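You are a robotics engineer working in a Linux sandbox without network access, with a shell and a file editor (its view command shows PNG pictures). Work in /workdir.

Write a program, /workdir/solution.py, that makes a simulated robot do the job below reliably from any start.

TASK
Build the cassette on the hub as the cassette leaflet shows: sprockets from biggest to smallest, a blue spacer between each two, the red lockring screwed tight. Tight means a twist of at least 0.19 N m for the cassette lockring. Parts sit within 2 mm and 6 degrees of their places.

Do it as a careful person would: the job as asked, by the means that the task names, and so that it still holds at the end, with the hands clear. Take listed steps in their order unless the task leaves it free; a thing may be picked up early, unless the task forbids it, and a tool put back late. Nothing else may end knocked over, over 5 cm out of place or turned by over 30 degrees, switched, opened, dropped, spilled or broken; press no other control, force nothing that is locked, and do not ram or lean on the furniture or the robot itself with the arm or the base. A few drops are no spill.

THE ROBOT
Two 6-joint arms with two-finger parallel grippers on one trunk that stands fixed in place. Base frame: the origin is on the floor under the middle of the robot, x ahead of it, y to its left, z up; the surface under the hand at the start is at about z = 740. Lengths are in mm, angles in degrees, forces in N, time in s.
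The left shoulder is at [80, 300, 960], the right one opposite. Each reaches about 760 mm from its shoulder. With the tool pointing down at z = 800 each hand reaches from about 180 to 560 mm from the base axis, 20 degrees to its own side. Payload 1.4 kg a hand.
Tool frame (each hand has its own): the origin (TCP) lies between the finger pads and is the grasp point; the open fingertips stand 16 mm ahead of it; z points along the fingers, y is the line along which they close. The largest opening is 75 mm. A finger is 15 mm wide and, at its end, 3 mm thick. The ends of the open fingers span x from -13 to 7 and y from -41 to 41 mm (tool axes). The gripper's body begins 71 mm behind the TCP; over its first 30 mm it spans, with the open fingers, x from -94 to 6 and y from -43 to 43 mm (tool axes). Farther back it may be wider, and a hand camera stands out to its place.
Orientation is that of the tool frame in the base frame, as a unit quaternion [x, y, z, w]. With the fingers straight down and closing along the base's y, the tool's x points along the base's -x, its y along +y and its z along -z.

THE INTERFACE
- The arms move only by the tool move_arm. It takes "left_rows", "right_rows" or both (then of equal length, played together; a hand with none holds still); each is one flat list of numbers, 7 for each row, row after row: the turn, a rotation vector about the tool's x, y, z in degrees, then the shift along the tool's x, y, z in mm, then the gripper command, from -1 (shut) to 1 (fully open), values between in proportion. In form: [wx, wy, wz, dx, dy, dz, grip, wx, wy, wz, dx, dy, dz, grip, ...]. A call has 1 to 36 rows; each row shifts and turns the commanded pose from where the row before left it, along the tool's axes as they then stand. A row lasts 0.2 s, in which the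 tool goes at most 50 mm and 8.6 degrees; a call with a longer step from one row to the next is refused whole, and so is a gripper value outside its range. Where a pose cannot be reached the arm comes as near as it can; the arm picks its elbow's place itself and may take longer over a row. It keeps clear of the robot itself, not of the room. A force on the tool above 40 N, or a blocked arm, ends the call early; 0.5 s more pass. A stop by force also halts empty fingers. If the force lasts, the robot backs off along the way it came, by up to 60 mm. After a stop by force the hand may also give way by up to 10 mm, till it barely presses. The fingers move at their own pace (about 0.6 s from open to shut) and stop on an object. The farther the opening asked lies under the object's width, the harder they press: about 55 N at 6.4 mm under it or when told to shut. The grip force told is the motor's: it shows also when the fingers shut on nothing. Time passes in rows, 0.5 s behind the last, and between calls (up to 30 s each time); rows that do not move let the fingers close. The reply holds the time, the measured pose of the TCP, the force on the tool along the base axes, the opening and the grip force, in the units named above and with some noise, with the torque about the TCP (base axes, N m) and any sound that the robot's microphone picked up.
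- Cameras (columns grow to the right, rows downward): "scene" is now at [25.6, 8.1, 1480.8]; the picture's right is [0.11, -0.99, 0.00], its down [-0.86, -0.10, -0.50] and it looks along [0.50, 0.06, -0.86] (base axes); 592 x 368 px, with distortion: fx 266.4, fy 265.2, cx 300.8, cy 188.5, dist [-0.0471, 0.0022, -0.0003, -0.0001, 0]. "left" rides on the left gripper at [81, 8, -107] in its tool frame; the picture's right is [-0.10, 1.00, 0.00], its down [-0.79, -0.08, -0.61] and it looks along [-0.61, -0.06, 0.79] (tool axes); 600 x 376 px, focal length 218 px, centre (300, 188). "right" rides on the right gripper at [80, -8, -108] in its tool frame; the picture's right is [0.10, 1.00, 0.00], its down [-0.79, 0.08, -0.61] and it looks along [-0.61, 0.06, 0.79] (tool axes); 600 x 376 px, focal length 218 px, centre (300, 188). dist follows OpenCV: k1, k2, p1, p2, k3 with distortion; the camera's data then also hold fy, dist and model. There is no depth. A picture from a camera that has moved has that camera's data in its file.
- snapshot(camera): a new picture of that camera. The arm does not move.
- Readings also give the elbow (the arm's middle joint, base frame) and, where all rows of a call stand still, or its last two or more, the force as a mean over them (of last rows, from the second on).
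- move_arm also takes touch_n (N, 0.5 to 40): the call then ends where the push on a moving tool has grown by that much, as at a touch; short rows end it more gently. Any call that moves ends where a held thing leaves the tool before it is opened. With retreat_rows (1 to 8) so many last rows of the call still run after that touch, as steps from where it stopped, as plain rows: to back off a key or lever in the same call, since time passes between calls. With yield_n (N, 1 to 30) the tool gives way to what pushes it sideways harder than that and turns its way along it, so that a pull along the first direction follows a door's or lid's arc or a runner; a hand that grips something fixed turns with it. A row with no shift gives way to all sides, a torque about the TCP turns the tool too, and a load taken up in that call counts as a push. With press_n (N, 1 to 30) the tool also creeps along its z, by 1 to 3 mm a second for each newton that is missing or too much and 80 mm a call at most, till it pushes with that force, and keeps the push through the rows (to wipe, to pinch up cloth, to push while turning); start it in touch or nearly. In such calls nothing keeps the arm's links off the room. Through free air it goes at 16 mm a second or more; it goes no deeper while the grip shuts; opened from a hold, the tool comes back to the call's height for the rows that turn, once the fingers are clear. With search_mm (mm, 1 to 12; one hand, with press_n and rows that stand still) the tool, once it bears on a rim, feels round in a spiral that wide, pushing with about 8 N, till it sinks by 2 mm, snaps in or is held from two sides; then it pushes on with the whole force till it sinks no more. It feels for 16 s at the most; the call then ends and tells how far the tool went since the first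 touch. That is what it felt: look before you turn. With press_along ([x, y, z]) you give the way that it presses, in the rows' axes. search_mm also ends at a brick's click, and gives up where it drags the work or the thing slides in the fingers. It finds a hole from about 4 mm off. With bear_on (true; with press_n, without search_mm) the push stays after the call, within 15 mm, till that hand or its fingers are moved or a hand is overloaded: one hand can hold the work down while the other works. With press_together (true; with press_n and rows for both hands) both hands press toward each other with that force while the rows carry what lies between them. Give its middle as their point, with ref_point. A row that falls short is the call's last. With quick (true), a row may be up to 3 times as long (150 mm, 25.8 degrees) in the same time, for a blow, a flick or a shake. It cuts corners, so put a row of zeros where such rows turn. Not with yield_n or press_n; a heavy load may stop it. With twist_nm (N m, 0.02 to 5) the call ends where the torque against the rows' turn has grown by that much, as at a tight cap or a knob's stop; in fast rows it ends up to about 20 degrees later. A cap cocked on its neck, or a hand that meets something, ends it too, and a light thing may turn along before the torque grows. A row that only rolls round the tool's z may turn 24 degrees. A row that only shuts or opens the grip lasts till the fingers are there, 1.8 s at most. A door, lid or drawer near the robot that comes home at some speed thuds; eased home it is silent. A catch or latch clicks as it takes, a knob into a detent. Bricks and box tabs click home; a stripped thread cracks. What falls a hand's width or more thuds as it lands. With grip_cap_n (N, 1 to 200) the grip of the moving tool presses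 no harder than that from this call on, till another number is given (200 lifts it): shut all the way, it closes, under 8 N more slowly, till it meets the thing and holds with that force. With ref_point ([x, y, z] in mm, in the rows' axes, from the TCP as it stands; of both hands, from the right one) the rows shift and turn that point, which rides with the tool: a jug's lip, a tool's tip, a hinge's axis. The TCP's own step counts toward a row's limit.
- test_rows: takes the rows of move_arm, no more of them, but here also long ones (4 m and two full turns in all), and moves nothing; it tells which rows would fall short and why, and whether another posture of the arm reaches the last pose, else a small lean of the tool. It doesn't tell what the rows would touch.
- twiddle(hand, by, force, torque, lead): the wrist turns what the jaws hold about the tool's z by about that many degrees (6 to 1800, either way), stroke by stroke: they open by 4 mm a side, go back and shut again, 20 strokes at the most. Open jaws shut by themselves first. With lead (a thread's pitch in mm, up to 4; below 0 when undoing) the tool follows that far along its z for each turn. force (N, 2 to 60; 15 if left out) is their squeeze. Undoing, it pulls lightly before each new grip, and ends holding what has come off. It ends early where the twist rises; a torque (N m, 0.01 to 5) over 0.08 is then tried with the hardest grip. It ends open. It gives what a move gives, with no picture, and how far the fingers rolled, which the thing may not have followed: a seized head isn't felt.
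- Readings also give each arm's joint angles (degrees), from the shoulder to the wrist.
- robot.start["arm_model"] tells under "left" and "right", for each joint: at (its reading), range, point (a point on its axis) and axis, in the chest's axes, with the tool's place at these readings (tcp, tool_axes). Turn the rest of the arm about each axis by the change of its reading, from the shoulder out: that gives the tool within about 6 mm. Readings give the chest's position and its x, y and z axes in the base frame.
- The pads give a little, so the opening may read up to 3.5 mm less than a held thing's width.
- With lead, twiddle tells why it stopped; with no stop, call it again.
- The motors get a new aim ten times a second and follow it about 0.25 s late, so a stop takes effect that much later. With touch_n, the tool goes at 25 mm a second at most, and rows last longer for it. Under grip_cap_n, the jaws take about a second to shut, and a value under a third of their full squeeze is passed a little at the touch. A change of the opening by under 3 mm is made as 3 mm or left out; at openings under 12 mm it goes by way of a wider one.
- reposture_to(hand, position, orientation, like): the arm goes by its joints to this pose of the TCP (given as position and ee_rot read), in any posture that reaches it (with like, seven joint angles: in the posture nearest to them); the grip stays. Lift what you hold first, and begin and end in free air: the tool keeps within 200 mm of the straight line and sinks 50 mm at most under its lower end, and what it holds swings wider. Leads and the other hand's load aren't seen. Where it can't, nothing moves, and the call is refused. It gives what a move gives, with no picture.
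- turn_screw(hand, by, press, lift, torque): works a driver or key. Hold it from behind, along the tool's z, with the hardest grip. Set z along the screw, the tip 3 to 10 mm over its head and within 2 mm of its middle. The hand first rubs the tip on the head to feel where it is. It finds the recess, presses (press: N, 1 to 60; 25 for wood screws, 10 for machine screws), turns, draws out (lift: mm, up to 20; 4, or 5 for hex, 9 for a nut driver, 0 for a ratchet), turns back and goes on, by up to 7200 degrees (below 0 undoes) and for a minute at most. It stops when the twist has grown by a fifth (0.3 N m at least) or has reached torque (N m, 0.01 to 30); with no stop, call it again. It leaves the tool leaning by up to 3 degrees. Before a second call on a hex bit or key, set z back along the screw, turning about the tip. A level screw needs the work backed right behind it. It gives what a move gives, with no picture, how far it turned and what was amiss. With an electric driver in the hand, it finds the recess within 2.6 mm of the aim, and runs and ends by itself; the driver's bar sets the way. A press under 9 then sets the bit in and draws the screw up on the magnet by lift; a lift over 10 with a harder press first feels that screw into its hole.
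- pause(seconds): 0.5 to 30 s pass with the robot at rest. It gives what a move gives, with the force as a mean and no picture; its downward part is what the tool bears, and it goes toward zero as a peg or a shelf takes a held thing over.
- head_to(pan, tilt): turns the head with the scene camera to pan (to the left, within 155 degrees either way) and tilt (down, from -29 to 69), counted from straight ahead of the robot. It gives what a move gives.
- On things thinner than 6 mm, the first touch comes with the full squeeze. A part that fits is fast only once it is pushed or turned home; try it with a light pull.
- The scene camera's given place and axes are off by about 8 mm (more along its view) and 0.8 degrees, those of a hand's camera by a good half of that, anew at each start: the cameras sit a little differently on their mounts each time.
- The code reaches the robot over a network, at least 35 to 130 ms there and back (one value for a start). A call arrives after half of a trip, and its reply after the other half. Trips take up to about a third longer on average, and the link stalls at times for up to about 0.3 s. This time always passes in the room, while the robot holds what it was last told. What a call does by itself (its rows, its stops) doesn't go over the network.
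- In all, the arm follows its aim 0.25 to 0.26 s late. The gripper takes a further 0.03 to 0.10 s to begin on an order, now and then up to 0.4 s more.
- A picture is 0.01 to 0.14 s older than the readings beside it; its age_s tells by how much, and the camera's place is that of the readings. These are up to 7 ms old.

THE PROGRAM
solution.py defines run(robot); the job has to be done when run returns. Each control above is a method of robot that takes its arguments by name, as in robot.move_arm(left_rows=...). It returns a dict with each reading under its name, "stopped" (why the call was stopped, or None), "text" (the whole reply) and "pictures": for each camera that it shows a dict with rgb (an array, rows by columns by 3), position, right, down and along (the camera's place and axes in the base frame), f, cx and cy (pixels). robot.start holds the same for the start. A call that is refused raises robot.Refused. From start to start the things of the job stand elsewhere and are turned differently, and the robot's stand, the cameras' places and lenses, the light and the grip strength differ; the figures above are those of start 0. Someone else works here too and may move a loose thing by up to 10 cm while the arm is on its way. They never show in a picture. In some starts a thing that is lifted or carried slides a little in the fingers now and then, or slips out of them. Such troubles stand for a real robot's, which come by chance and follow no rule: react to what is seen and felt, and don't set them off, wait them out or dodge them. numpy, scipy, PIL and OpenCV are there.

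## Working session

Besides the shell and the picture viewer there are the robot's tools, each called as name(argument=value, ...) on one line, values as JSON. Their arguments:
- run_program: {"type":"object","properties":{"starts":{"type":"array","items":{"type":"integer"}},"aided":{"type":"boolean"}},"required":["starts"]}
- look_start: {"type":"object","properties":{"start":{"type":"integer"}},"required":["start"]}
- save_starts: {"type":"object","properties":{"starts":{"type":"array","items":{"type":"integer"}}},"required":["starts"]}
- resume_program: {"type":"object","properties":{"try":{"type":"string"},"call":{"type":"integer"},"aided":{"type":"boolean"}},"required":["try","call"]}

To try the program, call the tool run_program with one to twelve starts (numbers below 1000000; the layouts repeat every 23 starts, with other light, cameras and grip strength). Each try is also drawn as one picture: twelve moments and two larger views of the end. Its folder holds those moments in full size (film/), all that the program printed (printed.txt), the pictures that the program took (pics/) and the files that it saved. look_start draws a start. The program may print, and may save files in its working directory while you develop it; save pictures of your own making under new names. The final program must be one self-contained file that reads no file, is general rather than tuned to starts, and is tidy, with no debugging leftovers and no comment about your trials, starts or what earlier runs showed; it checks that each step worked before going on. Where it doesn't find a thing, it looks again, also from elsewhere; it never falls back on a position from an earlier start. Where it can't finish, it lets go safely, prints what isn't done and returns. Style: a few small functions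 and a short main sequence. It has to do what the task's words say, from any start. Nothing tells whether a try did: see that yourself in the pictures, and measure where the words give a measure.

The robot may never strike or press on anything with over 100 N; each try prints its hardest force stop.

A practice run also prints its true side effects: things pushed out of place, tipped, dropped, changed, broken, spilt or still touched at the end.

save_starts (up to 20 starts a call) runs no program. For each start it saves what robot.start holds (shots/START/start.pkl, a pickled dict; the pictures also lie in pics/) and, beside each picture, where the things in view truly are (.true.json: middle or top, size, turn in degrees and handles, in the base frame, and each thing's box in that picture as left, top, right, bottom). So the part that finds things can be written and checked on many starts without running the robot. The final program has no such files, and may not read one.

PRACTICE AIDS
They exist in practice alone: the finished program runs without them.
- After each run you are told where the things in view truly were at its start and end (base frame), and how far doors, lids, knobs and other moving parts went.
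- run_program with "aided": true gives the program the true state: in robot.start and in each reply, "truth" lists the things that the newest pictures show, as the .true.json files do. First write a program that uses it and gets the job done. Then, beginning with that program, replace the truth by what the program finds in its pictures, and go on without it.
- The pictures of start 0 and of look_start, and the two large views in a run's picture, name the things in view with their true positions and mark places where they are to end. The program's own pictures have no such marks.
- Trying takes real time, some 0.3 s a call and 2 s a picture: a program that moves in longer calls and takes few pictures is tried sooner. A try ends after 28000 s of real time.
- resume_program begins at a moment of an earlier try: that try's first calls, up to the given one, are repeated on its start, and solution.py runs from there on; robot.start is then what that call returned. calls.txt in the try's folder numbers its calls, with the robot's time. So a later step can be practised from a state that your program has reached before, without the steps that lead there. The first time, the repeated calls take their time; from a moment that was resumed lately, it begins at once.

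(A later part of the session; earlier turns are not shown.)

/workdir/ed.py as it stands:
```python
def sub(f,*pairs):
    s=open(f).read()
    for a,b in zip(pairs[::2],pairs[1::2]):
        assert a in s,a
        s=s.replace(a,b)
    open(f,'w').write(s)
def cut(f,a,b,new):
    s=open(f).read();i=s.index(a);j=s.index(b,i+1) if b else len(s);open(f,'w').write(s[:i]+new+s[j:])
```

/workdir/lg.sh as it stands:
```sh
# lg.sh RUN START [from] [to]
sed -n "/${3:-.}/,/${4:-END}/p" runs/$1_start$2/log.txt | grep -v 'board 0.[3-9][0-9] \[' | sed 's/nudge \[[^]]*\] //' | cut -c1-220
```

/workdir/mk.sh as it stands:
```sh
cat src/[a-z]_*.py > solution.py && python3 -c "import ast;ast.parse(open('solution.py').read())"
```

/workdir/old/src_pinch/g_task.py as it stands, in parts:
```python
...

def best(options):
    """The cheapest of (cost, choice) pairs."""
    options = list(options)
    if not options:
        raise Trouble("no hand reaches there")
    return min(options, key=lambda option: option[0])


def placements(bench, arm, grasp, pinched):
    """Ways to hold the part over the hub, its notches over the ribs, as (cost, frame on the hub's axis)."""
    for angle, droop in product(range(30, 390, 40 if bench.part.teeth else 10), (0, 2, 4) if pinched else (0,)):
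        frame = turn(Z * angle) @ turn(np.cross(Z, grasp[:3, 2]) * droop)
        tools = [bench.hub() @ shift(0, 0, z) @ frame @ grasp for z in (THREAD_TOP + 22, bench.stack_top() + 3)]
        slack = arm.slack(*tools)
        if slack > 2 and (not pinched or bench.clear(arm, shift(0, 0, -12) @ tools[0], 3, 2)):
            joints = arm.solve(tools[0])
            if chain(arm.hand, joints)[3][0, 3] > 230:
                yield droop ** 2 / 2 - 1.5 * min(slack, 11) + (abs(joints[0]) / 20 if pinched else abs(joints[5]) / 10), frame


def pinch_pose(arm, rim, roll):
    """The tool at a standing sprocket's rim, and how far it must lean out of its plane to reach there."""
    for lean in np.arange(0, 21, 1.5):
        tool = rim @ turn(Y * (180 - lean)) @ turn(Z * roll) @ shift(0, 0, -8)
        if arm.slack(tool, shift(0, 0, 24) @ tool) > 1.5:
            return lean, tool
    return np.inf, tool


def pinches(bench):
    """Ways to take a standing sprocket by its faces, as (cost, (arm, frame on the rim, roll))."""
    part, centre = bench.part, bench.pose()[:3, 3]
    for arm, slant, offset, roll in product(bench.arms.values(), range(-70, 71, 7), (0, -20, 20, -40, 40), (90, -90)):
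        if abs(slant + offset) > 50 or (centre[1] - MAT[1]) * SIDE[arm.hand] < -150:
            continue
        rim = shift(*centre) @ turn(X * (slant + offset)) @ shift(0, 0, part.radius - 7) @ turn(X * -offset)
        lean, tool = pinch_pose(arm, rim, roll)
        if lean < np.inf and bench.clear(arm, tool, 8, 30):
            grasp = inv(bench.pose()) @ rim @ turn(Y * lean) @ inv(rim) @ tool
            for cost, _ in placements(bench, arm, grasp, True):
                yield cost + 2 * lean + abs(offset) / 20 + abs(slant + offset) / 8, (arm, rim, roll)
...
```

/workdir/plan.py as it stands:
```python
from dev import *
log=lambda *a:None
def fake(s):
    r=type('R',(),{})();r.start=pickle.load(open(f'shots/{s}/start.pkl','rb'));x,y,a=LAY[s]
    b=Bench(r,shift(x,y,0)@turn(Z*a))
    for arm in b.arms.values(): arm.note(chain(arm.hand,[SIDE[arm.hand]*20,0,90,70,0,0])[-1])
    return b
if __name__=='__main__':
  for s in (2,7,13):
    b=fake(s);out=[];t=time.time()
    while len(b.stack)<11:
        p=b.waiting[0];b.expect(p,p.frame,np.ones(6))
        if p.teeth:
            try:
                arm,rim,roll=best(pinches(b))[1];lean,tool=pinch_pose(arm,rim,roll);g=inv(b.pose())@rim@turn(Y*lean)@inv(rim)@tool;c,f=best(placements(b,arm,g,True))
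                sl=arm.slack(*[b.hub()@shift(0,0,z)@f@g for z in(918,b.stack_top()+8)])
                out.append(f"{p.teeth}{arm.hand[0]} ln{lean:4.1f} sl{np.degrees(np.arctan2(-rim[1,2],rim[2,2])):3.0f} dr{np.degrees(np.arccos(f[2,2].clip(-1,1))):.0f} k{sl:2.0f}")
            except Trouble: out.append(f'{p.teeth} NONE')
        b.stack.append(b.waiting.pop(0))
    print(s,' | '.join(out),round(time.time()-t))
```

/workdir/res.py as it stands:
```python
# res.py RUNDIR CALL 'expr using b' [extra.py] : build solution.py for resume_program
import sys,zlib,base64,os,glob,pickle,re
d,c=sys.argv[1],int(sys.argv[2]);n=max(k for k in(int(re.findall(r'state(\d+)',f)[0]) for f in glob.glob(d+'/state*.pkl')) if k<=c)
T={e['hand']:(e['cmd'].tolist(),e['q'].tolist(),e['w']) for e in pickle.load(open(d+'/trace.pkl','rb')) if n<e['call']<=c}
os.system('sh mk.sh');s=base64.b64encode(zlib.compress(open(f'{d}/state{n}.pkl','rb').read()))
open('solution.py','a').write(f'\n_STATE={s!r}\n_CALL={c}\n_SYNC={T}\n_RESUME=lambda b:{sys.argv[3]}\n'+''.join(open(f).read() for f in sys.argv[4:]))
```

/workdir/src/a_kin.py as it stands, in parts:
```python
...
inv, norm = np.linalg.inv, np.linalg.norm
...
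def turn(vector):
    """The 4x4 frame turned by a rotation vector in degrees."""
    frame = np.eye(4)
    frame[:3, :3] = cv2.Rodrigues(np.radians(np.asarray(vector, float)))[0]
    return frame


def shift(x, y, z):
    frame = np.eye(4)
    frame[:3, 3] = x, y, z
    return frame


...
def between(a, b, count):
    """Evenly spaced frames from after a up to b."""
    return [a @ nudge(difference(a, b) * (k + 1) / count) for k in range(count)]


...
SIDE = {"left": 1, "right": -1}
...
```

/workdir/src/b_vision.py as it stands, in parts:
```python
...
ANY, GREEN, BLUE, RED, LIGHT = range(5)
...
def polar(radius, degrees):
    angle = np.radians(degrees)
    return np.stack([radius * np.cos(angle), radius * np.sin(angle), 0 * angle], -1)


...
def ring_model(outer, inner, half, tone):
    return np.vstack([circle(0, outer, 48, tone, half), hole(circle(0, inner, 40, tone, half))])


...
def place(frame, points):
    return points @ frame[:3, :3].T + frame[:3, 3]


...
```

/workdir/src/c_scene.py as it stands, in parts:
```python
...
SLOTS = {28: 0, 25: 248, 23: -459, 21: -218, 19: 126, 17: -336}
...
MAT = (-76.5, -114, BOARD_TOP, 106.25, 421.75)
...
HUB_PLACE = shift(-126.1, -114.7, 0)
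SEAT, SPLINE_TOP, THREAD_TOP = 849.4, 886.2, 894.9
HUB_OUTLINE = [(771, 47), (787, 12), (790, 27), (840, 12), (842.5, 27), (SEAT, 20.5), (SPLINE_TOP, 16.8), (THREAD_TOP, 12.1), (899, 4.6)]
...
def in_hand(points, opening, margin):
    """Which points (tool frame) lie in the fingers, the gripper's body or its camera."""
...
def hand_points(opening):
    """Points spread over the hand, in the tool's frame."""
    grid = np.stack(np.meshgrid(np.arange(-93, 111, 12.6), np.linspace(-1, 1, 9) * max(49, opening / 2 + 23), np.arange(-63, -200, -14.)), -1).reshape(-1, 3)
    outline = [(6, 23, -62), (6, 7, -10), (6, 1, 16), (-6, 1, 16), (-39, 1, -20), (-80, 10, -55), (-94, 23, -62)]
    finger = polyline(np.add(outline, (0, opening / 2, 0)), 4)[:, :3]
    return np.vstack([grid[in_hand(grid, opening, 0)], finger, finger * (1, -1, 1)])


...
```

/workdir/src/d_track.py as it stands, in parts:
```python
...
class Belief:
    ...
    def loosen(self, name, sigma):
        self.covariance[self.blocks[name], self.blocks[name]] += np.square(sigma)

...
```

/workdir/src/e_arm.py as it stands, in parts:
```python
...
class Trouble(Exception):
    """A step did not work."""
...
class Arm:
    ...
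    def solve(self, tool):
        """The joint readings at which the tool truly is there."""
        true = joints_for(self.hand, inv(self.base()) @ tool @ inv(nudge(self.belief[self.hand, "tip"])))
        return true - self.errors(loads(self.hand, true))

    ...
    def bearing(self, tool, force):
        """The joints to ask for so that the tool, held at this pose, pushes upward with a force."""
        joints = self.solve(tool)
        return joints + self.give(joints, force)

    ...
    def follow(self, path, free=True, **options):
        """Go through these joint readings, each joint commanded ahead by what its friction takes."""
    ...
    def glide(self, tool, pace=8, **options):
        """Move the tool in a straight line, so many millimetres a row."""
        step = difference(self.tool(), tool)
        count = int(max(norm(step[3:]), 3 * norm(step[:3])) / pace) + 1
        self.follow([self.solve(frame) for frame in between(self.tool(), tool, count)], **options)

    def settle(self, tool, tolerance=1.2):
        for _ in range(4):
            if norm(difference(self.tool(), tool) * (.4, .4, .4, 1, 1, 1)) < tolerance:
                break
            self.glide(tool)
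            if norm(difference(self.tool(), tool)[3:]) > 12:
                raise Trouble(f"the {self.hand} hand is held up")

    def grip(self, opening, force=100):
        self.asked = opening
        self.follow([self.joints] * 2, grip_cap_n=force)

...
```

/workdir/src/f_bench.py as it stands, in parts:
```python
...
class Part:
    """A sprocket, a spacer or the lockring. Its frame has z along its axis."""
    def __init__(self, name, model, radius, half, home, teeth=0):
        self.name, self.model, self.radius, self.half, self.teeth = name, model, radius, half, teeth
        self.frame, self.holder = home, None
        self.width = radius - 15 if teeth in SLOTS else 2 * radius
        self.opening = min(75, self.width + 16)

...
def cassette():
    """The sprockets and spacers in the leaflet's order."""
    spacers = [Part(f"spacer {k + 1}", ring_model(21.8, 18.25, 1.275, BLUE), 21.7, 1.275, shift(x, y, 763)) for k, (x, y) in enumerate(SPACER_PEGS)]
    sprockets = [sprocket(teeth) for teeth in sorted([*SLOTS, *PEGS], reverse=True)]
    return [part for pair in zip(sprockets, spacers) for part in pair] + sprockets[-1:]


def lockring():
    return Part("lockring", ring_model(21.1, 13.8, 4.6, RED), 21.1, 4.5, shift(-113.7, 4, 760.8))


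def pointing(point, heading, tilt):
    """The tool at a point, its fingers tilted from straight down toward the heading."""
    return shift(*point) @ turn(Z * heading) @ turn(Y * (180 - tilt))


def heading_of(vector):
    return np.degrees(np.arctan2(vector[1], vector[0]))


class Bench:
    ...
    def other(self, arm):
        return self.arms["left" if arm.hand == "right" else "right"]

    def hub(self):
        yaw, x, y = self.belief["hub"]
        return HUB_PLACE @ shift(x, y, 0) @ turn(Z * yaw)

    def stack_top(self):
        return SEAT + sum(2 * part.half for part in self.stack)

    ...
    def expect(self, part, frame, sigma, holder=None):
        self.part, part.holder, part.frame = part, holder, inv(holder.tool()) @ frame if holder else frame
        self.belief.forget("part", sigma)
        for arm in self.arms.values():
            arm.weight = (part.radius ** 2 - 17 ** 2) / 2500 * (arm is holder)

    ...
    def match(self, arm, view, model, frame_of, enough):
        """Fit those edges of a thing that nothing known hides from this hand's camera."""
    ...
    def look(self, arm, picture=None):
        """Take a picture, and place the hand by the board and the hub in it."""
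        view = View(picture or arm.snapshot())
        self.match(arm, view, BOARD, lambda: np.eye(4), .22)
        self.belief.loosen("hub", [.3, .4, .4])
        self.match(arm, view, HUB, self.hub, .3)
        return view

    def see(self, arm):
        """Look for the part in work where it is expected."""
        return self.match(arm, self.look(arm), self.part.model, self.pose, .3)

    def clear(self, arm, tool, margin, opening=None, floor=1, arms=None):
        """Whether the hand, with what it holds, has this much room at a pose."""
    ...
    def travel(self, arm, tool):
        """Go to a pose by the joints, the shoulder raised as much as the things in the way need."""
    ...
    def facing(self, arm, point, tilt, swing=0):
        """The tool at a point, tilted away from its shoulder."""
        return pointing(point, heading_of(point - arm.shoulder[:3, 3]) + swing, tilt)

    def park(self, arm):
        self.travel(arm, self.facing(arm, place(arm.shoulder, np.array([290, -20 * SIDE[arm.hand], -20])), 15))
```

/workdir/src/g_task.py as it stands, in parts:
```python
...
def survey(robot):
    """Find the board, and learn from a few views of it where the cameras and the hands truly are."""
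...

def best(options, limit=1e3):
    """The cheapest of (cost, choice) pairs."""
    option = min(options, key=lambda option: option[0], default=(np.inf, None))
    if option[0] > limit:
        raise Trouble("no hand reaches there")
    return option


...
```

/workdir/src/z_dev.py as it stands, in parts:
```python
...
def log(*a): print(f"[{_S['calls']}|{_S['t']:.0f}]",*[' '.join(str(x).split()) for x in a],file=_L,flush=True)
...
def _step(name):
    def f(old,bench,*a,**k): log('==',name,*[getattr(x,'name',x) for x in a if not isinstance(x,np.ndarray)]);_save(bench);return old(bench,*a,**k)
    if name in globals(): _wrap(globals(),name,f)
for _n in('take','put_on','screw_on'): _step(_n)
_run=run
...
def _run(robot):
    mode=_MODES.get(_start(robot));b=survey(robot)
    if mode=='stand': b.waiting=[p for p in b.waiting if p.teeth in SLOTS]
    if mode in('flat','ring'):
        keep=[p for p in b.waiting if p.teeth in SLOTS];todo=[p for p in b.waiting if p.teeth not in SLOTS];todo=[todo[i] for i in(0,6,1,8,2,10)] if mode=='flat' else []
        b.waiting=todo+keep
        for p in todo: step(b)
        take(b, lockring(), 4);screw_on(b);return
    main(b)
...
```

```bash
cd /workdir && cat > x.py <<'E'
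from ed import *
f='src/g_task.py'
cut(f,'def best',None,'''def best(options):
    """The choice of the cheapest of (cost, choice) pairs."""
    cost, choice = min(options, key=lambda option: option[0], default=(np.inf, None))
    if cost > 1000:
        raise Trouble("no hand reaches there")
    return choice


def straddle(heading, tilt, depth):
    """The tool with its fingers on both sides of a lying part, their tips this deep under its middle."""
    grasp = pointing((0, 0, 0), heading, tilt) @ shift(-2, 0, -12)
    return shift(0, 0, -depth - place(grasp, np.array([6, 0, 16]))[2]) @ grasp


def grasps(part):
    """Ways to hold a part by its edges, as (cost, tool frame in the part's frame).

    A sprocket that is too wide for the fingers is held between its bore and its rim."""
    if part.wide:
        for angle, side, tilt, lean in product(range(0, 360, 10), (1, -1), (20, 28, 36), range(0, 21, 5)):
            inner = turn(Z * (angle - 90 * side)) @ shift(0, side * 15, 0) @ turn(X * -side * lean)
            width = part.width * np.cos(np.radians(lean))
            yield abs(tilt - 26) / 2 + lean ** 2 / 15, inner @ straddle(0, tilt, part.depth) @ shift(-1, side * width / 2, 0)
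    else:
        for angle, tilt in product(range(0, 360, 15), range(10, 46, 5)):
            yield tilt / 2, straddle(angle, tilt, part.depth)


def strain(arm, *tools):
    """A cost for how near these poses bring the arm to its limits."""
    slack = arm.slack(*tools)
    return abs(arm.solve(tools[0])) @ (.05, 0, 0, 0, .05, .1) - 1.5 * min(slack, 12) if slack > 2 else np.inf


def crowding(bench, arm, tools, opening):
    """A cost for how near these poses bring the hand to other things."""
    room = sum(all(bench.clear(arm, tool, margin, opening, 0, ()) for tool in tools) for margin in (2, 5, 10, 15))
    return 30 / (room + .01)


def placements(bench, arm, grasp, droop=np.eye(4)):
    """Ways to hold the part over the hub, its notches over the ribs, as (cost, frame on the hub's axis)."""
    for angle in range(30, 390, 40 if bench.part.teeth else 20):
        frame = droop @ turn(Z * angle)
        yield strain(arm, *[bench.hub(z) @ frame @ grasp for z in (ABOVE_HUB, THREAD_TOP if bench.part.wide else bench.stack_top())]), frame


def approach(bench, grasp):
    """The poses on the way to a grasp of the part."""
    pose, depth = bench.pose(), bench.part.depth
    return shift(0, 0, 15) @ pose @ shift(0, 0, 3.5 * depth) @ grasp, pose @ shift(0, 0, depth + 5) @ grasp, pose @ grasp


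def ways_to_take(bench):
    options = []
    for arm, (cost, grasp) in product(bench.arms.values(), grasps(bench.part)):
        across = max(0, (MAT[1] - bench.pose()[1, 3]) * SIDE[arm.hand])
        tools = approach(bench, grasp)
        cost += strain(arm, *tools) + across / 20
        if cost < np.inf and bench.clear(arm, tools[-1], 2, bench.part.opening, 0, ()):
            options.append((cost, arm, grasp, tools))
    for cost, arm, grasp, tools in sorted(options, key=lambda option: option[0])[:60]:
        cost += min(cost for cost, _ in placements(bench, arm, grasp))
        yield cost + crowding(bench, arm, tools, bench.part.opening), (arm, grasp)


SLIP = np.array([2.5, 7, 2.5, 2.5, .7, 2])


def take(bench):
    part = bench.part
    arm, grasp = best(ways_to_take(bench))
    log('  plan', arm.hand, np.degrees(np.arcsin(grasp[2, :2])), arm.solve(bench.pose() @ grasp))
    bench.park(bench.other(arm))
    arm.asked = part.opening
    bench.travel(arm, approach(bench, grasp)[0])
    for stage, tolerance in (1, 2.5), (2, 1.2), (2, 1.5):
        if not bench.see(arm):
            raise Trouble("it is not where it was")
        arm.settle(approach(bench, grasp)[stage], tolerance)
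    arm.grip(0)
    if abs(arm.opening - part.width) > 6:
        raise Trouble("the fingers missed it")
    held = inv(arm.tool()) @ bench.pose()
    held[1, 3] = inv(grasp)[1, 3]
    bench.expect(part, arm.tool() @ held, SLIP + (0, 0, 4 * part.wide, 0, 0, 0), arm)
    arm.glide(shift(0, 0, 32) @ arm.tool(), 4, free=False)
    see_held(bench, arm)


def see_held(bench, watcher):
    view = bench.look(watcher)
    for _ in range(3):
        if bench.match(watcher, view, bench.part.model, bench.pose, .35):
            return
        bench.belief.loosen("part", 1.5 * SLIP)
    raise Trouble("it is not in the fingers")


def on_hub(bench):
    return (inv(bench.hub()) @ bench.pose())[:3, 3]


def pinches(bench, arm):
    """Ways to pinch a wide sprocket over the hub by its faces, as (cost, (its droop, the tool's frame))."""
    for heading, angle in product(range(60, 121, 3), (1, 2, 3, 4)):
        side = turn(Z * heading * SIDE[arm.hand])
        droop = turn(side[:3, 1] * -angle)
        tool = droop @ side @ shift(max(bench.part.radius + 3, 44), 0, 0) @ turn(Y * -90) @ turn(Z * 90 * SIDE[arm.hand])
        tools = [bench.hub(z) @ tool @ shift(0, 0, -back) for z in (ABOVE_HUB, bench.stack_top()) for back in (0, 30)]
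        yield angle ** 2 / 2 + strain(arm, *tools), (droop, tool)


def hand_over(bench):
    """Pass a wide sprocket to the other hand, which leaves its bore free. Gives its frame on the hub's axis."""
    part, giver = bench.part, bench.part.holder
    taker, grasp = bench.other(giver), inv(bench.pose()) @ giver.tool()
    droop, pinch = best(pinches(bench, taker))

    def nearness(frame):
        points = place(inv(frame @ grasp) @ pinch, hand_points(24))
        return 100 / (sum(not in_hand(points, giver.opening, margin).any() for margin in range(10, 40, 5)) + .01)

    frame = best((cost + nearness(frame), frame) for cost, frame in placements(bench, giver, grasp, droop))
    bench.travel(giver, bench.hub(ABOVE_HUB) @ frame @ grasp)
    see_held(bench, giver)
    at = lambda back: bench.pose() @ inv(frame) @ pinch @ shift(0, 0, -back)
    log('  plan', giver.joints, taker.solve(at(0)), 'near', nearness(frame))
    taker.asked = 24
    bench.travel(taker, at(45))
    for back, tolerance in (20, 2.5), (0, 1.5):
        bench.look(taker)
        taker.settle(at(back), tolerance)
    see_held(bench, giver)
    bench.look(taker)
    taker.grip(0)
    if not .5 < taker.opening < 4:
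        raise Trouble("the other hand missed it")
    see_held(bench, giver)
    bench.expect(part, bench.pose(), [3, 3, 3, 2, 2, 2], taker)
    giver.grip(part.opening)
    giver.glide(shift(0, 0, 30) @ giver.tool(), free=False)
    watch(bench, giver)
    return frame


def watch(bench, arm):
    poses = (bench.facing(arm, bench.hub(960)[:3, 3], tilt, SIDE[arm.hand] * -20) @ shift(40, 0, -15) for tilt in range(10, 60, 5))
    bench.travel(arm, next(pose for pose in poses if arm.slack(pose) > 3))


def thread_on(bench, watcher, frame, rest, seat):
    """Lower the held part past the height where it would rest on the hub, feeling round for the way in."""
    part, arm = bench.part, bench.part.holder
    at = lambda z, twist=0: bench.hub(z) @ turn(Z * twist) @ frame @ inv(bench.pose()) @ arm.tool()
    see_held(bench, watcher)
    arm.settle(at(max(THREAD_TOP + 6, rest + 6)), 1.5)
    see_held(bench, watcher)
    for attempt in range(7):
        arm.settle(at(rest + 4), 1)
        if attempt:
            see_held(bench, watcher)
            arm.settle(at(rest + 3), 1)
        path = [arm.solve(at(z)) for z in np.linspace(rest + 2, rest - 3, 4)]
        for t in np.linspace(0, 1, 22 if attempt else 14):
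            size = (4.5 if attempt else 2.5) * np.sin(np.pi * t ** 1.5)
            tool = shift(*polar(size, (1080 if attempt else 720) * t)) @ at(rest - 3, size * np.sin(9 * t))
            path.append(arm.bearing(tool, -1.5 * t ** 3))
        arm.follow(path, free=False)
        bench.belief.loosen("part", SLIP / 3)
        see_held(bench, watcher)
        if on_hub(bench)[2] < max(rest - 2.5, (rest + seat) / 2):
            log('   force', arm.reply[arm.hand + '_gripper_force'], 'attempts', attempt + 1)
            return
    raise Trouble("it doesn't go onto the hub")


def carry(bench):
    """Bring the held part over the hub. Gives its frame on the hub's axis."""
    arm = bench.part.holder
    grasp = inv(bench.pose()) @ arm.tool()
    frame = best(placements(bench, arm, grasp))
    bench.travel(arm, bench.hub(ABOVE_HUB) @ frame @ grasp)
    return frame


def put_on(bench, frame):
    part, arm = bench.part, bench.part.holder
    watcher = bench.other(arm) if part.wide else arm
    seat = bench.stack_top() + part.half
    thread_on(bench, watcher, frame, SPLINE_TOP + part.half, seat + (0 if part.teeth else 2.5))
    down = shift(0, 0, seat + (5.5 if bench.stack else 3) - arm.tool()[2, 3] if part.wide else min(0, seat + 5 - on_hub(bench)[2])) @ arm.tool()
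    for push in range(4):
        if arm.tool()[2, 3] > down[2, 3] + 1.5:
            arm.follow([arm.bearing(tool, -.5 * push) for tool in between(arm.tool(), down, 3 if push else 7)], free=False)
            log('   down', (arm.tool() - down)[:3, 3])
    bench.expect(part, bench.hub(seat) @ turn(Z * heading_of(frame[:3, 0])), [3, 3, 3, .5, .5, 4])
    arm.glide(arm.tool(), free=False)
    arm.grip(min(75, arm.opening + (4 if part.wide else 12)))
    if part.wide:
        arm.glide(arm.tool() @ shift(0, 0, -42), 5, free=False)
    arm.glide(shift(0, 0, 20 if part.wide else 925 - arm.tool()[2, 3]) @ arm.tool(), free=False)
    if not (bench.see(watcher) and abs(on_hub(bench)[2] - seat) < 1.5):
        raise Trouble("it has not slid down to its place")
    log('   SEATED %.2f' % (on_hub(bench)[2] - seat))
    bench.waiting.remove(part)
    bench.stack.append(part)
    if part.wide:
        bench.park(watcher)


def screw_on(bench, frame):
    part, arm = bench.part, bench.part.holder
    thread_on(bench, arm, frame, THREAD_TOP + part.half, THREAD_TOP)
    z, twists = on_hub(bench)[2], [.1]
    ahead = heading_of(bench.hub()[:3, 3] - arm.shoulder[:3, 3])
    angle_now = lambda: (heading_of(arm.tool()[:3, 2]) - ahead + 180) % 360 - 180
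    at = lambda angle, lift=0: shift(*bench.hub()[:2, 3], z + lift) @ straddle(ahead + angle, 22, min(5, z - SPLINE_TOP - 1.2))
    for stroke in range(22):
        arm.glide(arm.tool(), free=False)
        arm.grip(54)
        bench.expect(part, bench.hub(z), [1, 1, 1, .3, .3, 1.5])
        angles = [angle for angle in range(80, -81, -8) if arm.slack(at(angle, 3)) > 2]
        arm.follow([arm.solve(at(angle, 3)) for angle in np.linspace(angle_now(), angles[0], len(angles))])
        bench.see(arm)
        z, angle = on_hub(bench)[2], angles[0]
        arm.settle(at(angle))
        arm.grip(0, 40)
        while angle > angles[-1]:
            start, angle = angle, max(angles[-1], angle - (4 if twists[-1] > np.median(twists) + .08 else 24))
            arm.follow([arm.bearing(at(a), -.5) for a in np.arange(angle, start, 6)[::-1]], free=False)
            twists.append(arm.reply[arm.hand + "_ft_torque"][2])
            log('   turn', angle, 'now %.1f' % angle_now(), (arm.tool() - at(angle))[:3, 3], arm.reply[arm.hand + '_ft_torque'], arm.reply[arm.hand + '_contact_force'], arm.opening)
            if min(twists[-2:]) > np.median(twists) + .3:
                arm.glide(arm.tool(), free=False)
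                arm.grip(54)
                arm.glide(at(angle_now(), 25))
                bench.see(arm)
                return
    raise Trouble("it doesn't get tight")


def step(bench):
    part = bench.waiting[0]
    bench.expect(part, part.frame, [2, 2, 4, .5, 2, 1] if part.wide else [.5, .5, 3, 2, 2, .3])
    take(bench)
    frame = hand_over(bench) if part.wide else carry(bench)
    (screw_on if part.name == "lockring" else put_on)(bench, frame)


def main(bench):
    for _ in range(len(bench.waiting)):
        step(bench)
    for arm in bench.arms.values():
        bench.park(arm)


def run(robot):
    main(survey(robot))
''')
sub('src/f_bench.py','''        self.width = radius - 15 if teeth in SLOTS else 2 * radius
''','''        self.wide = teeth in SLOTS
        self.width, self.depth = (radius - 15, 8) if self.wide else (2 * radius, 5.5)
''','''    return [part for pair in zip(sprockets, spacers) for part in pair] + sprockets[-1:]


def lockring():
    return Part("lockring", ring_model(21.1, 13.8, 4.6, RED), 21.1, 4.5, shift(-113.7, 4, 760.8))
''','''    lockring = Part("lockring", ring_model(21.1, 13.8, 4.6, RED), 21.1, 4.5, shift(-113.7, 4, 760.8))
    spacers[-1].depth = sprockets[-1].depth = 3.5
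    return [part for pair in zip(sprockets, spacers + [lockring]) for part in pair]
''','The sprockets and spacers in','The sprockets, the spacers and the lockring in','''    def hub(self):''','''    def hub(self, z=0):''','shift(x, y, 0) @ turn(Z * yaw)','shift(x, y, z) @ turn(Z * yaw)')
sub('src/c_scene.py','SEAT, SPLINE_TOP, THREAD_TOP = 849.4, 886.2, 894.9','SEAT, SPLINE_TOP, THREAD_TOP, ABOVE_HUB = 849.4, 886.2, 894.9, 920')
sub('src/z_dev.py',"('take','put_on','screw_on')","('step','hand_over','put_on','screw_on')","log('==',name,*[getattr(x,'name',x) for x in a if not isinstance(x,np.ndarray)]);","log('==',name,bench.waiting[0].name);bench.args=a;")
cut('src/z_dev.py',"    if mode in('flat'","    main(b)","    if mode=='ring': b.waiting=b.waiting[::-1];step(b);return\n")
E
python3 x.py && sh mk.sh && cat > x.py <<'E'
from plan import *
for s in (0,7,13):
    b=fake(s);out=[];t0=time.time()
    while b.waiting:
        p=b.waiting[0];b.expect(p,p.frame,np.ones(6))
        try:
            c,(arm,g)=min(ways_to_take(b),key=lambda o:o[0]);t=b.pose()@g;a=np.degrees(np.arcsin(g[2,:2]))
            out.append(f"{p.teeth}{arm.hand[0]} c{c:.0f} t{-a[0]:.0f} p{abs(a[1]):.0f} k{arm.slack(t):.0f}")
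        except Trouble: out.append('NONE')
        b.stack+=[b.waiting.pop(0)]
    print(s,' | '.join(out),round(time.time()-t0))
E
python3 x.py
```

```text
0 28l c-6 t28 p5 k11 | 0r c-11 t20 p0 k33 | 25l c1 t35 p10 k14 | 0r c-14 t20 p0 k36 | 23r c-5 t28 p10 k15 | 0r c-15 t20 p0 k37 | 21r c10 t35 p15 k14 | 0r c-15 t20 p0 k36 | 19l c5 t27 p15 k13 | 0r c-14 t20 p0 k24 | 17r c-3 t28 p10 k12 | 0r c-14 t20 p0 k27 | 15l c-18 t15 p0 k36 | 0r c-15 t20 p0 k28 | 14l c-17 t15 p0 k35 | 0r c-15 t20 p0 k27 | 13l c-17 t15 p0 k34 | 0l c-9 t15 p0 k31 40
7 28l c-8 t36 p5 k15 | 0r c-15 t20 p0 k31 | 25l c-3 t28 p10 k15 | 0r c-16 t20 p0 k31 | 23r c-12 t28 p5 k17 | 0r c-16 t20 p0 k30 | 21r c3 t35 p10 k13 | 0r c-15 t20 p0 k27 | 19l c-1 t35 p10 k18 | 0r c-15 t20 p0 k20 | 17r c-7 t28 p10 k18 | 0r c-16 t20 p0 k21 | 15l c-5 t35 p0 k39 | 0r c-16 t20 p0 k19 | 14l c-7 t35 p0 k41 | 0r c-15 t20 p0 k16 | 13l c-6 t35 p0 k35 | 0l c-3 t40 p0 k32 39
13 28l c-4 t28 p10 k12 | 0l c-10 t10 p0 k12 | 25l c3 t27 p15 k14 | 0r c-11 t25 p0 k38 | 23r c-4 t28 p10 k13 | 0r c-11 t25 p0 k40 | 21r c9 t35 p15 k14 | 0r c-12 t25 p0 k40 | 19l c10 t35 p15 k11 | 0r c-11 t25 p0 k26 | 17r c-2 t28 p10 k14 | 0r c-12 t25 p0 k30 | 15l c-19 t10 p0 k36 | 0r c-11 t25 p0 k31 | 14l c-20 t10 p0 k34 | 0r c-12 t25 p0 k32 | 13l c-20 t10 p0 k36 | 0l c-12 t10 p0 k33 38
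```

run_program(starts=[0,7,13,2])

```text
start 0: the program ran to its end; ended at 133 s after 81 calls; force stops 0; side effects: none; picture: runs/020_start0/film.png
truly, at the start (base frame, mm): twenty-eight tooth sprocket middle [548.0, 152.0, 811.0], turned -85.0 degrees; cassette spacer middle [494.0, -98.0, 763.0], turned -85.0 degrees; twenty-five tooth sprocket middle [527.0, 400.0, 805.0], turned -85.0 degrees; cassette spacer middle [500.0, -173.0, 763.0], turned -85.0 degrees; twenty-three tooth sprocket middle [588.0, -305.0, 801.0], turned -85.0 degrees; cassette spacer middle [506.0, -247.0, 763.0], turned -85.0 degrees; twenty-one tooth sprocket middle [567.0, -65.0, 797.0], turned -85.0 degrees; cassette spacer middle [513.0, -322.0, 763.0], turned -85.0 degrees; nineteen tooth sprocket middle [537.0, 278.0, 793.0], turned -85.0 degrees; cassette spacer middle [419.0, -104.0, 763.0], turned -85.0 degrees; seventeen tooth sprocket middle [577.0, -182.0, 789.0], turned -85.0 degrees; cassette spacer middle [425.0, -179.0, 763.0], turned -85.0 degrees; fifteen tooth sprocket middle [420.0, 316.0, 763.0], turned 20.0 degrees; cassette spacer middle [432.0, -254.0, 763.0], turned -85.0 degrees; fourteen tooth sprocket middle [412.0, 408.0, 763.0], turned 13.0 degrees; cassette spacer middle [438.0, -328.0, 763.0], turned -85.0 degrees
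truly, at the end (base frame, mm): twenty-eight tooth sprocket middle [432.0, 28.0, 850.0], turned -85.0 degrees; cassette spacer middle [493.0, -98.0, 763.0], turned -85.0 degrees; twenty-five tooth sprocket middle [527.0, 399.0, 805.0], turned -85.0 degrees; cassette spacer middle [500.0, -173.0, 763.0], turned -85.0 degrees; twenty-three tooth sprocket middle [588.0, -305.0, 801.0], turned -85.0 degrees; cassette spacer middle [506.0, -247.0, 763.0], turned -85.0 degrees; twenty-one tooth sprocket middle [567.0, -65.0, 797.0], turned -85.0 degrees; nineteen tooth sprocket middle [537.0, 278.0, 793.0], turned -85.0 degrees; cassette spacer middle [433.0, 27.0, 852.0], turned -55.0 degrees; seventeen tooth sprocket middle [577.0, -182.0, 789.0], turned -85.0 degrees; cassette spacer middle [425.0, -179.0, 763.0], turned -85.0 degrees; fifteen tooth sprocket middle [420.0, 316.0, 763.0], turned 20.0 degrees; cassette spacer middle [432.0, -254.0, 763.0], turned -85.0 degrees; fourteen tooth sprocket middle [412.0, 408.0, 763.0], turned 13.0 degrees; thirteen tooth sprocket middle [427.0, 226.0, 763.0], turned 6.0 degrees; cassette lockring middle [434.0, 147.0, 761.0], turned -85.0 degrees

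start 7: the program ran to its end; ended at 312 s after 196 calls; force stops 0; side effects: none; picture: runs/020_start7/film.png
truly, at the start (base frame, mm): twenty-eight tooth sprocket middle [603.0, 51.0, 811.0], turned -85.0 degrees; cassette spacer middle [550.0, -199.0, 763.0], turned -85.0 degrees; twenty-five tooth sprocket middle [580.0, 298.0, 805.0], turned -85.0 degrees; cassette spacer middle [557.0, -274.0, 763.0], turned -85.0 degrees; twenty-three tooth sprocket middle [646.0, -406.0, 801.0], turned -85.0 degrees; cassette spacer middle [564.0, -349.0, 763.0], turned -85.0 degrees; twenty-one tooth sprocket middle [623.0, -166.0, 797.0], turned -85.0 degrees; cassette spacer middle [571.0, -423.0, 763.0], turned -85.0 degrees; nineteen tooth sprocket middle [591.0, 177.0, 793.0], turned -85.0 degrees; cassette spacer middle [475.0, -206.0, 763.0], turned -85.0 degrees; seventeen tooth sprocket middle [634.0, -283.0, 789.0], turned -85.0 degrees; cassette spacer middle [482.0, -281.0, 763.0], turned -85.0 degrees; fifteen tooth sprocket middle [474.0, 214.0, 763.0], turned 20.0 degrees; cassette spacer middle [489.0, -356.0, 763.0], turned -85.0 degrees; fourteen tooth sprocket middle [465.0, 305.0, 763.0], turned 13.0 degrees; cassette spacer middle [496.0, -430.0, 763.0], turned -85.0 degrees
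truly, at the end (base frame, mm): twenty-eight tooth sprocket middle [488.0, -75.0, 850.0], turned -85.0 degrees; cassette spacer middle [550.0, -200.0, 763.0], turned -85.0 degrees; twenty-five tooth sprocket middle [488.0, -74.0, 855.0], turned -4.0 degrees; cassette spacer middle [557.0, -274.0, 763.0], turned -85.0 degrees; twenty-three tooth sprocket middle [647.0, -406.0, 801.0], turned -101.0 degrees; cassette spacer middle [564.0, -349.0, 763.0], turned -85.0 degrees; twenty-one tooth sprocket middle [623.0, -166.0, 797.0], turned -85.0 degrees; cassette spacer middle [571.0, -424.0, 763.0], turned -85.0 degrees; nineteen tooth sprocket middle [591.0, 177.0, 793.0], turned -85.0 degrees; seventeen tooth sprocket middle [634.0, -283.0, 789.0], turned -85.0 degrees; cassette spacer middle [488.0, -75.0, 857.0], turned -55.0 degrees; fifteen tooth sprocket middle [474.0, 214.0, 763.0], turned 20.0 degrees; cassette spacer middle [489.0, -356.0, 763.0], turned -85.0 degrees; fourteen tooth sprocket middle [465.0, 305.0, 763.0], turned 13.0 degrees; thirteen tooth sprocket middle [482.0, 124.0, 763.0], turned 6.0 degrees; cassette lockring middle [489.0, 44.0, 761.0], turned -85.0 degrees

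start 13: the program ran to its end; ended at 162 s after 100 calls; force stops 0; side effects: none; picture: runs/020_start13/film.png
truly, at the start (base frame, mm): twenty-eight tooth sprocket middle [522.0, 201.0, 811.0], turned -83.0 degrees; cassette spacer middle [476.0, -51.0, 763.0], turned -83.0 degrees; twenty-five tooth sprocket middle [493.0, 447.0, 805.0], turned -83.0 degrees; cassette spacer middle [485.0, -125.0, 763.0], turned -83.0 degrees; twenty-three tooth sprocket middle [577.0, -255.0, 801.0], turned -83.0 degrees; cassette spacer middle [494.0, -200.0, 763.0], turned -83.0 degrees; twenty-one tooth sprocket middle [548.0, -15.0, 797.0], turned -83.0 degrees; cassette spacer middle [503.0, -274.0, 763.0], turned -83.0 degrees; nineteen tooth sprocket middle [507.0, 326.0, 793.0], turned -83.0 degrees; cassette spacer middle [402.0, -60.0, 763.0], turned -83.0 degrees; seventeen tooth sprocket middle [562.0, -133.0, 789.0], turned -83.0 degrees; cassette spacer middle [410.0, -134.0, 763.0], turned -83.0 degrees; fifteen tooth sprocket middle [389.0, 360.0, 763.0], turned 22.0 degrees; cassette spacer middle [419.0, -209.0, 763.0], turned -83.0 degrees; fourteen tooth sprocket middle [378.0, 452.0, 763.0], turned 15.0 degrees; cassette spacer middle [428.0, -283.0, 763.0], turned -83.0 degrees
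truly, at the end (base frame, mm): twenty-eight tooth sprocket middle [411.0, 72.0, 850.0], turned -83.0 degrees; cassette spacer middle [476.0, -51.0, 763.0], turned -83.0 degrees; twenty-five tooth sprocket middle [524.0, 74.0, 753.0], turned 50.0 degrees; cassette spacer middle [485.0, -125.0, 763.0], turned -83.0 degrees; twenty-three tooth sprocket middle [577.0, -255.0, 801.0], turned -83.0 degrees; cassette spacer middle [494.0, -200.0, 763.0], turned -83.0 degrees; twenty-one tooth sprocket middle [550.0, -15.0, 797.0], turned -99.0 degrees; cassette spacer middle [503.0, -274.0, 763.0], turned -83.0 degrees; nineteen tooth sprocket middle [507.0, 326.0, 793.0], turned -83.0 degrees; cassette spacer middle [411.0, 72.0, 852.0], turned -73.0 degrees; seventeen tooth sprocket middle [562.0, -133.0, 789.0], turned -83.0 degrees; cassette spacer middle [410.0, -134.0, 763.0], turned -83.0 degrees; fifteen tooth sprocket middle [389.0, 360.0, 763.0], turned 22.0 degrees; cassette spacer middle [419.0, -209.0, 763.0], turned -83.0 degrees; fourteen tooth sprocket middle [378.0, 452.0, 763.0], turned 15.0 degrees; cassette spacer middle [428.0, -283.0, 763.0], turned -83.0 degrees

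start 2: the program ran to its end; ended at 518 s after 316 calls; force stops 0; side effects: none; picture: runs/020_start2/film.png
truly, at the start (base frame, mm): twenty-eight tooth sprocket middle [588.0, 33.0, 811.0], turned -97.0 degrees; cassette spacer middle [483.0, -200.0, 763.0], turned -97.0 degrees; twenty-five tooth sprocket middle [618.0, 280.0, 805.0], turned -97.0 degrees; cassette spacer middle [474.0, -275.0, 763.0], turned -97.0 degrees; twenty-three tooth sprocket middle [533.0, -422.0, 801.0], turned -97.0 degrees; cassette spacer middle [465.0, -349.0, 763.0], turned -97.0 degrees; twenty-one tooth sprocket middle [562.0, -183.0, 797.0], turned -97.0 degrees; cassette spacer middle [456.0, -424.0, 763.0], turned -97.0 degrees; nineteen tooth sprocket middle [604.0, 159.0, 793.0], turned -97.0 degrees; cassette spacer middle [409.0, -191.0, 763.0], turned -97.0 degrees; seventeen tooth sprocket middle [548.0, -300.0, 789.0], turned -97.0 degrees; cassette spacer middle [400.0, -266.0, 763.0], turned -97.0 degrees; fifteen tooth sprocket middle [496.0, 220.0, 763.0], turned 8.0 degrees; cassette spacer middle [391.0, -340.0, 763.0], turned -97.0 degrees; cassette spacer middle [382.0, -414.0, 763.0], turned -97.0 degrees; thirteen tooth sprocket middle [486.0, 131.0, 763.0], turned -6.0 degrees
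truly, at the end (base frame, mm): twenty-eight tooth sprocket middle [450.0, -65.0, 850.0], turned -98.0 degrees; cassette spacer middle [483.0, -200.0, 763.0], turned -97.0 degrees; twenty-five tooth sprocket middle [450.0, -65.0, 855.0], turned -97.0 degrees; cassette spacer middle [474.0, -275.0, 763.0], turned -97.0 degrees; twenty-three tooth sprocket middle [450.0, -64.0, 859.0], turned 24.0 degrees; cassette spacer middle [465.0, -349.0, 763.0], turned -97.0 degrees; twenty-one tooth sprocket middle [450.0, -65.0, 864.0], turned 103.0 degrees; cassette spacer middle [456.0, -424.0, 763.0], turned -97.0 degrees; nineteen tooth sprocket middle [605.0, 157.0, 793.0], turned -112.0 degrees; seventeen tooth sprocket middle [548.0, -300.0, 789.0], turned -97.0 degrees; fifteen tooth sprocket middle [496.0, 220.0, 763.0], turned 8.0 degrees; fourteen tooth sprocket middle [508.0, 311.0, 763.0], turned 1.0 degrees; cassette spacer middle [450.0, -65.0, 866.0], turned -46.0 degrees; thirteen tooth sprocket middle [486.0, 131.0, 763.0], turned -6.0 degrees; cassette lockring middle [476.0, 51.0, 761.0], turned -97.0 degrees; cassette leaflet middle [820.0, 206.0, 873.0], turned -93.0 degrees
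```

```bash
cd /workdir && for s in 0 7 13 2; do echo "--- $s"; grep -E 'attempts|SEATED' runs/020_start$s/log.txt | cut -d' ' -f2- | tr '\n' ';'; echo; tail -n 14 runs/020_start$s/log.txt | sed 's/nudge \[[^]]*\] //' | cut -c1-200; done
```

```text
--- 0
force 55.0 attempts 1;SEATED 0.21;force 54.7 attempts 1;
[66|116] part 0.67 ONHUB [ 1.4 -1.7 923.1] tilt [-0.5 -0.4] phase -0.5 inhand [ 2.5 0.6 11.2] [-0.2 0.1 -0.1]
[70|120] settle r 4 [-1.6 -1.7 -2.4]
[71|120] pic71 r board 0.70 [-0.1 0.1 0.3] hub 0.52 [ 0.1 0.4 -0.1]
[71|120] part 0.62 ONHUB [ -1.1 -0.7 898.2] tilt [0.3 0.3] phase 0.4 inhand [ 2.4 0.6 11.3] [-0.1 -0. -0.1]
[74|122] settle r 3 [-0.2 -0.6 -0. ]
[76|127] pic76 r board 0.70 [ 0.4 -0. 0.4] hub 0.51 [ 0.1 0.4 -0.3]
[76|127] part 0.45 ONHUB [ 0. 0.5 881. ] tilt [-0.1 -0.3] phase 0.1 inhand [ 2.2 0.7 11.6] [-0.4 -0.4 -0. ]
[76|127] force 54.7 attempts 1
[77|129] down [-0.8 0.2 0.2]
[79|131] grip (53.5,) -> 53.4 0.1 q [41. 47. 50. 65. -2. 6.]
[81|133] pic81 r board 0.68 [ 0.7 -0.4 0. ] hub 0.64 [ 0.1 0.4 -0.4]
[81|133] part 0.55 ONHUB [ 0. 0.4 850.9] tilt [-1. 0.7] phase -0.0
[81|133] EXC [('f', 1015), ('step', 937), ('<lambda>', 957), ('f', 1015), ('put_on', 893)] Trouble('it has not slid down to its place')
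[81|133] END real 169 cpu 16
--- 7
force 53.2 attempts 1;SEATED -0.25;force 53.2 attempts 1;SEATED -1.41;force 53.0 attempts 5;SEATED -0.10;force 53.1 attempts 1;SEATED -1.46;
[184|291] part 0.52 ONHUB [ 0.1 0.2 855.4] tilt [-0.1 1.5] phase -0.0
[184|291] SEATED -1.46
[184|291] == step 23-tooth sprocket
[184|291] plan right [-27.9 -5. ] [-12.1 59.8 97.1 -59.8 -10.8 94.6]
[188|305] pic188 r board 0.61 [-1.6 1.3 0.4] hub 0.00 FAIL [ 0. 0.2 -0.5]
[188|305] part 0.53 at [ -0.2 -459.3 800.8] tilt [-57.3 0.1] phase -2.7
[190|308] settle r 2 [0. 0.4 0.1]
[191|308] pic191 r board 0.54 [-0.9 -1.8 -0.6] hub 0.00 FAIL [ 0. 0.2 -0.5]
[191|308] part 0.51 at [ -0.1 -459.3 800.8] tilt [-57.3 0.2] phase -2.6
[195|311] settle r 4 [-1. -1.9 0.1]
[196|311] pic196 r board 0.48 [0.3 1.1 0.3] hub 0.00 FAIL [ 0. 0.2 -0.5]
[196|311] part 0.27 FAIL at [ -0.1 -459.3 800.9] tilt [-57.3 0.2] phase -2.6
[196|311] EXC [('main', 942), ('<lambda>', 957), ('f', 1015), ('step', 935), ('take', 768)] Trouble('it is not where it was')
[196|311] END real 600 cpu 37
--- 13
force 52.3 attempts 1;SEATED 0.40;force 51.6 attempts 1;SEATED -1.02;
[92|149] part 0.53 at [ -0.1 248.1 804.6] tilt [-57.3 -0.1] phase -3.9
[93|150] settle l 1 [ 0.2 -0.6 -0.6]
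[94|150] pic94 l board 0.33 [-1. 2.7 -0.3] hub 0.07 FAIL [0.8 1.1 0.6]
[94|150] part 0.51 at [ -0.1 247.8 804.3] tilt [-57.3 -0. ] phase -3.6
[95|151] settle l 1 [ 0.1 -0.8 0.5]
[96|151] pic96 l board 0.34 [-0.7 1.7 -0.1] hub 0.07 FAIL [0.8 1.1 0.6]
[96|151] part 0.52 at [ -0. 247.7 804.1] tilt [-57.3 -0.1] phase -3.4
[97|153] grip (0,) -> 37.5 51.9 q [ 37. 44. 122. -52. -68. 103.]
[99|156] pic99 l board 0.37 [ 0.1 0.8 -0.4] hub 0.03 FAIL [0.8 1.1 0.6]
[99|156] part 0.54 at [ 1.9 247.6 836.3] tilt [-57.3 0.5] phase 4.8 inhand [ 2.3 -33.6 15. ] [-0.9 -0.8 0.9]
[99|156] == hand_over 25-tooth sprocket
[100|162] !! move_arm ['heard: thud', 'stopped in row 23 (left hand): the held thing left the tool; the commanded pose is now the measured one']
[100|162] EXC [('travel', 660), ('follow', 488), ('<lambda>', 957), ('_se', 982), ('send', 479)] Trouble('the left arm stopped: stopped in row 23 (left hand): the held thing left the tool; the command
[100|162] END real 186 cpu 21
--- 2
force 58.1 attempts 1;SEATED -0.21;force 58.2 attempts 1;SEATED -1.04;force 57.9 attempts 2;SEATED -0.35;force 58.2 attempts 1;SEATED -1.14;force 58.4 attempts 1;SEATED 0.44;force 57.5 attempts 1;SEATED 0.20;force 57.9 attempts 1;SEATED 0.66;force 58.2 attempts 1;SEATED -0.53;
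[305|497] part 0.50 ONHUB [ 0.1 0.5 865. ] tilt [-0.6 0.6] phase -20.0
[305|497] SEATED -0.53
[305|497] == step 19-tooth sprocket
[305|497] plan left [-27.5 -10. ] [-14.7 54.1 106.2 -55.4 -16.9 100.2]
[308|511] pic308 l board 0.29 [0. 0.2 0.2] hub 0.06 FAIL [ 0. 0.2 -0.1]
[308|511] part 0.55 at [ -0. 125.7 792.4] tilt [-57.3 0.1] phase -1.0
[312|515] settle l 4 [0.3 0.6 0.2]
[313|515] pic313 l board 0.27 [-0.7 -2.4 -0.6] hub 0.36 [ 0.9 1.9 -0.2]
[313|515] part 0.57 at [ 0. 125.5 792.3] tilt [-57.3 0.1] phase -1.5
[315|517] settle l 2 [-0.1 -0.3 0.1]
[316|517] pic316 l board 0.26 [-0.1 -1.3 0.1] hub 0.00 FAIL [ 0.9 1.9 -0.2]
[316|517] part 0.28 FAIL at [ 0. 125.5 792.3] tilt [-57.3 0.1] phase -1.5
[316|517] EXC [('main', 942), ('<lambda>', 957), ('f', 1015), ('step', 935), ('take', 768)] Trouble('it is not where it was')
[316|517] END real 873 cpu 62
```

```bash
cd /workdir
sh lg.sh 020 7 'hand_over 25' 'SEATED' | cut -c1-170; cat > x.py <<'E'
def probe(b):
    arm=b.part.holder;old=arm.follow
    def follow(path,**k):
        path=list(path)
        for i in range(0,len(path),4):
            old(path[i:i+4],**k);b.belief.loosen('part',SLIP/2);see_held(b,arm);log('   w',arm.opening)
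    arm.follow=follow
    carry(b)
    for i in range(3):
        arm.robot.pause(seconds=10);b.belief.loosen('part',SLIP/2);see_held(b,arm)
E
python3 res.py runs/020_start13 99 'probe(b)' x.py
```

```text
[90|154] == hand_over 25-tooth sprocket
[93|163] part 0.59 ONHUB [ 6.3 4.2 926.4] tilt [0.3 2.5] phase 0.6 inhand [ 2.2 32.9 13. ] [ 0.4 -0.2 0.6]
[93|163] plan [-39.7 35.3 59.1 47.9 -25.5 49.1] [ 0.5 42. 104.2 -47. 70.6 84.6] near 24.93765586034913
[96|171] settle r 1 [-0.7 -0.9 -0.2]
[99|173] settle r 2 [-1. 0.3 0.3]
[100|173] part 0.56 ONHUB [ 6.4 4.1 926.3] tilt [0.4 2.6] phase 0.4 inhand [ 2.3 32.9 12.9] [ 0.4 -0.2 0.6]
[102|175] grip (0,) -> 1.3 52.9 q [ 0. 42. 104. -46. 71. 85.]
[103|175] pic103 l board 0.29 [ 0.3 0.2 -0. ] hub 0.45 [-0.2 -0.2 0.1]
[103|175] part 0.23 FAIL ONHUB [ 7.1 4.4 926.9] tilt [0.2 2.5] phase 0.4 inhand [ 2.3 32.9 12.9] [ 0.4 -0.2 0.6]
[103|175] part 0.58 ONHUB [ 7.1 4.7 926.4] tilt [1.2 3.8] phase 0.1 inhand [ 2.8 32.8 13.1] [ 1. -1.7 0.1]
[104|176] grip (np.float64(54.86493394780267),) -> 54.5 0.0 q [-40. 35. 59. 48. -25. 49.]
[106|181] == put_on 25-tooth sprocket
[107|181] part 0.61 ONHUB [ 7.1 4.5 927.4] tilt [1. 3.2] phase 0.2 inhand [-0.6 0. 57.8] [-0.7 -0.2 0.1]
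[108|183] settle r 1 [-0.5 -0.1 0.4]
[109|183] part 0.61 ONHUB [ -1.7 -0.7 902. ] tilt [0.5 1.9] phase -0.3 inhand [-0.4 0.1 57.2] [-0.8 -0.2 -0. ]
[111|185] settle r 2 [ 0.3 -0.2 -0.3]
[113|189] part 0.62 ONHUB [ -0.5 0.8 889.6] tilt [-0.2 1.3] phase 0.8 inhand [ 0.4 0.8 56.8] [-1.3 0.2 0.1]
[116|192] settle r 3 [0.6 0.1 0.1]
[117|192] part 0.58 ONHUB [ 0.3 0.5 890.8] tilt [1. 1.9] phase -0.2 inhand [ 0.4 0.6 56.8] [-1.2 0.2 0.1]
[120|195] settle r 3 [0.1 0.1 0. ]
[122|201] part 0.62 ONHUB [ -0.7 1.9 885.7] tilt [0.7 1.9] phase 0.0 inhand [ 0.3 0.7 56.8] [-1.2 0.1 -0.2]
[126|205] settle r 4 [-0.7 1.3 -1.6]
[127|205] part 0.61 ONHUB [ -0.8 2.1 888.9] tilt [1.5 2. ] phase 0.2 inhand [ 0.3 0.6 57. ] [-1.1 0.1 -0.1]
[129|207] settle r 2 [-0. -0.7 0.2]
[131|213] part 0.62 ONHUB [ -1.7 1.3 889.7] tilt [-0.3 1.3] phase 0.8 inhand [ 1. 1.1 56.4] [-1.5 0.4 -0.2]
[135|217] settle r 4 [-0.4 -1.1 1.1]
[136|217] part 0.57 ONHUB [ -0.3 -0.3 891.9] tilt [0.8 1.8] phase 0.0 inhand [ 0.9 0.9 56.6] [-1.3 0.4 -0.2]
[138|219] settle r 2 [-0.4 -0.5 0.2]
[140|225] part 0.61 ONHUB [ -1.6 1.4 889.5] tilt [-0.1 1.5] phase 0.5 inhand [ 1. 1.2 56.4] [-1.5 0.5 -0.1]
[144|228] settle r 4 [-1.4 1.3 -0.2]
[145|228] part 0.54 ONHUB [ -0.3 -0.3 891. ] tilt [1.1 2. ] phase -0.2 inhand [ 0.5 1. 56.2] [-1.3 0.4 -0.1]
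[146|230] settle r 1 [ 0. -0.7 0.5]
[148|236] part 0.63 ONHUB [ -0.8 2.1 883.8] tilt [1. 2.] phase 0.0 inhand [ 0.6 0.9 56.5] [-1.2 0.3 0.1]
[148|236] force 53.0 attempts 5
[149|238] down [-0.3 -0. 0.1]
[151|240] grip (5.3,) -> 4.9 0.2 q [ 0. 56. 102. -60. 72. 86.]
[154|244] part 0.55 ONHUB [ -0.6 1.1 854.6] tilt [-0. 0.8] phase -0.2
[154|244] SEATED -0.10
```

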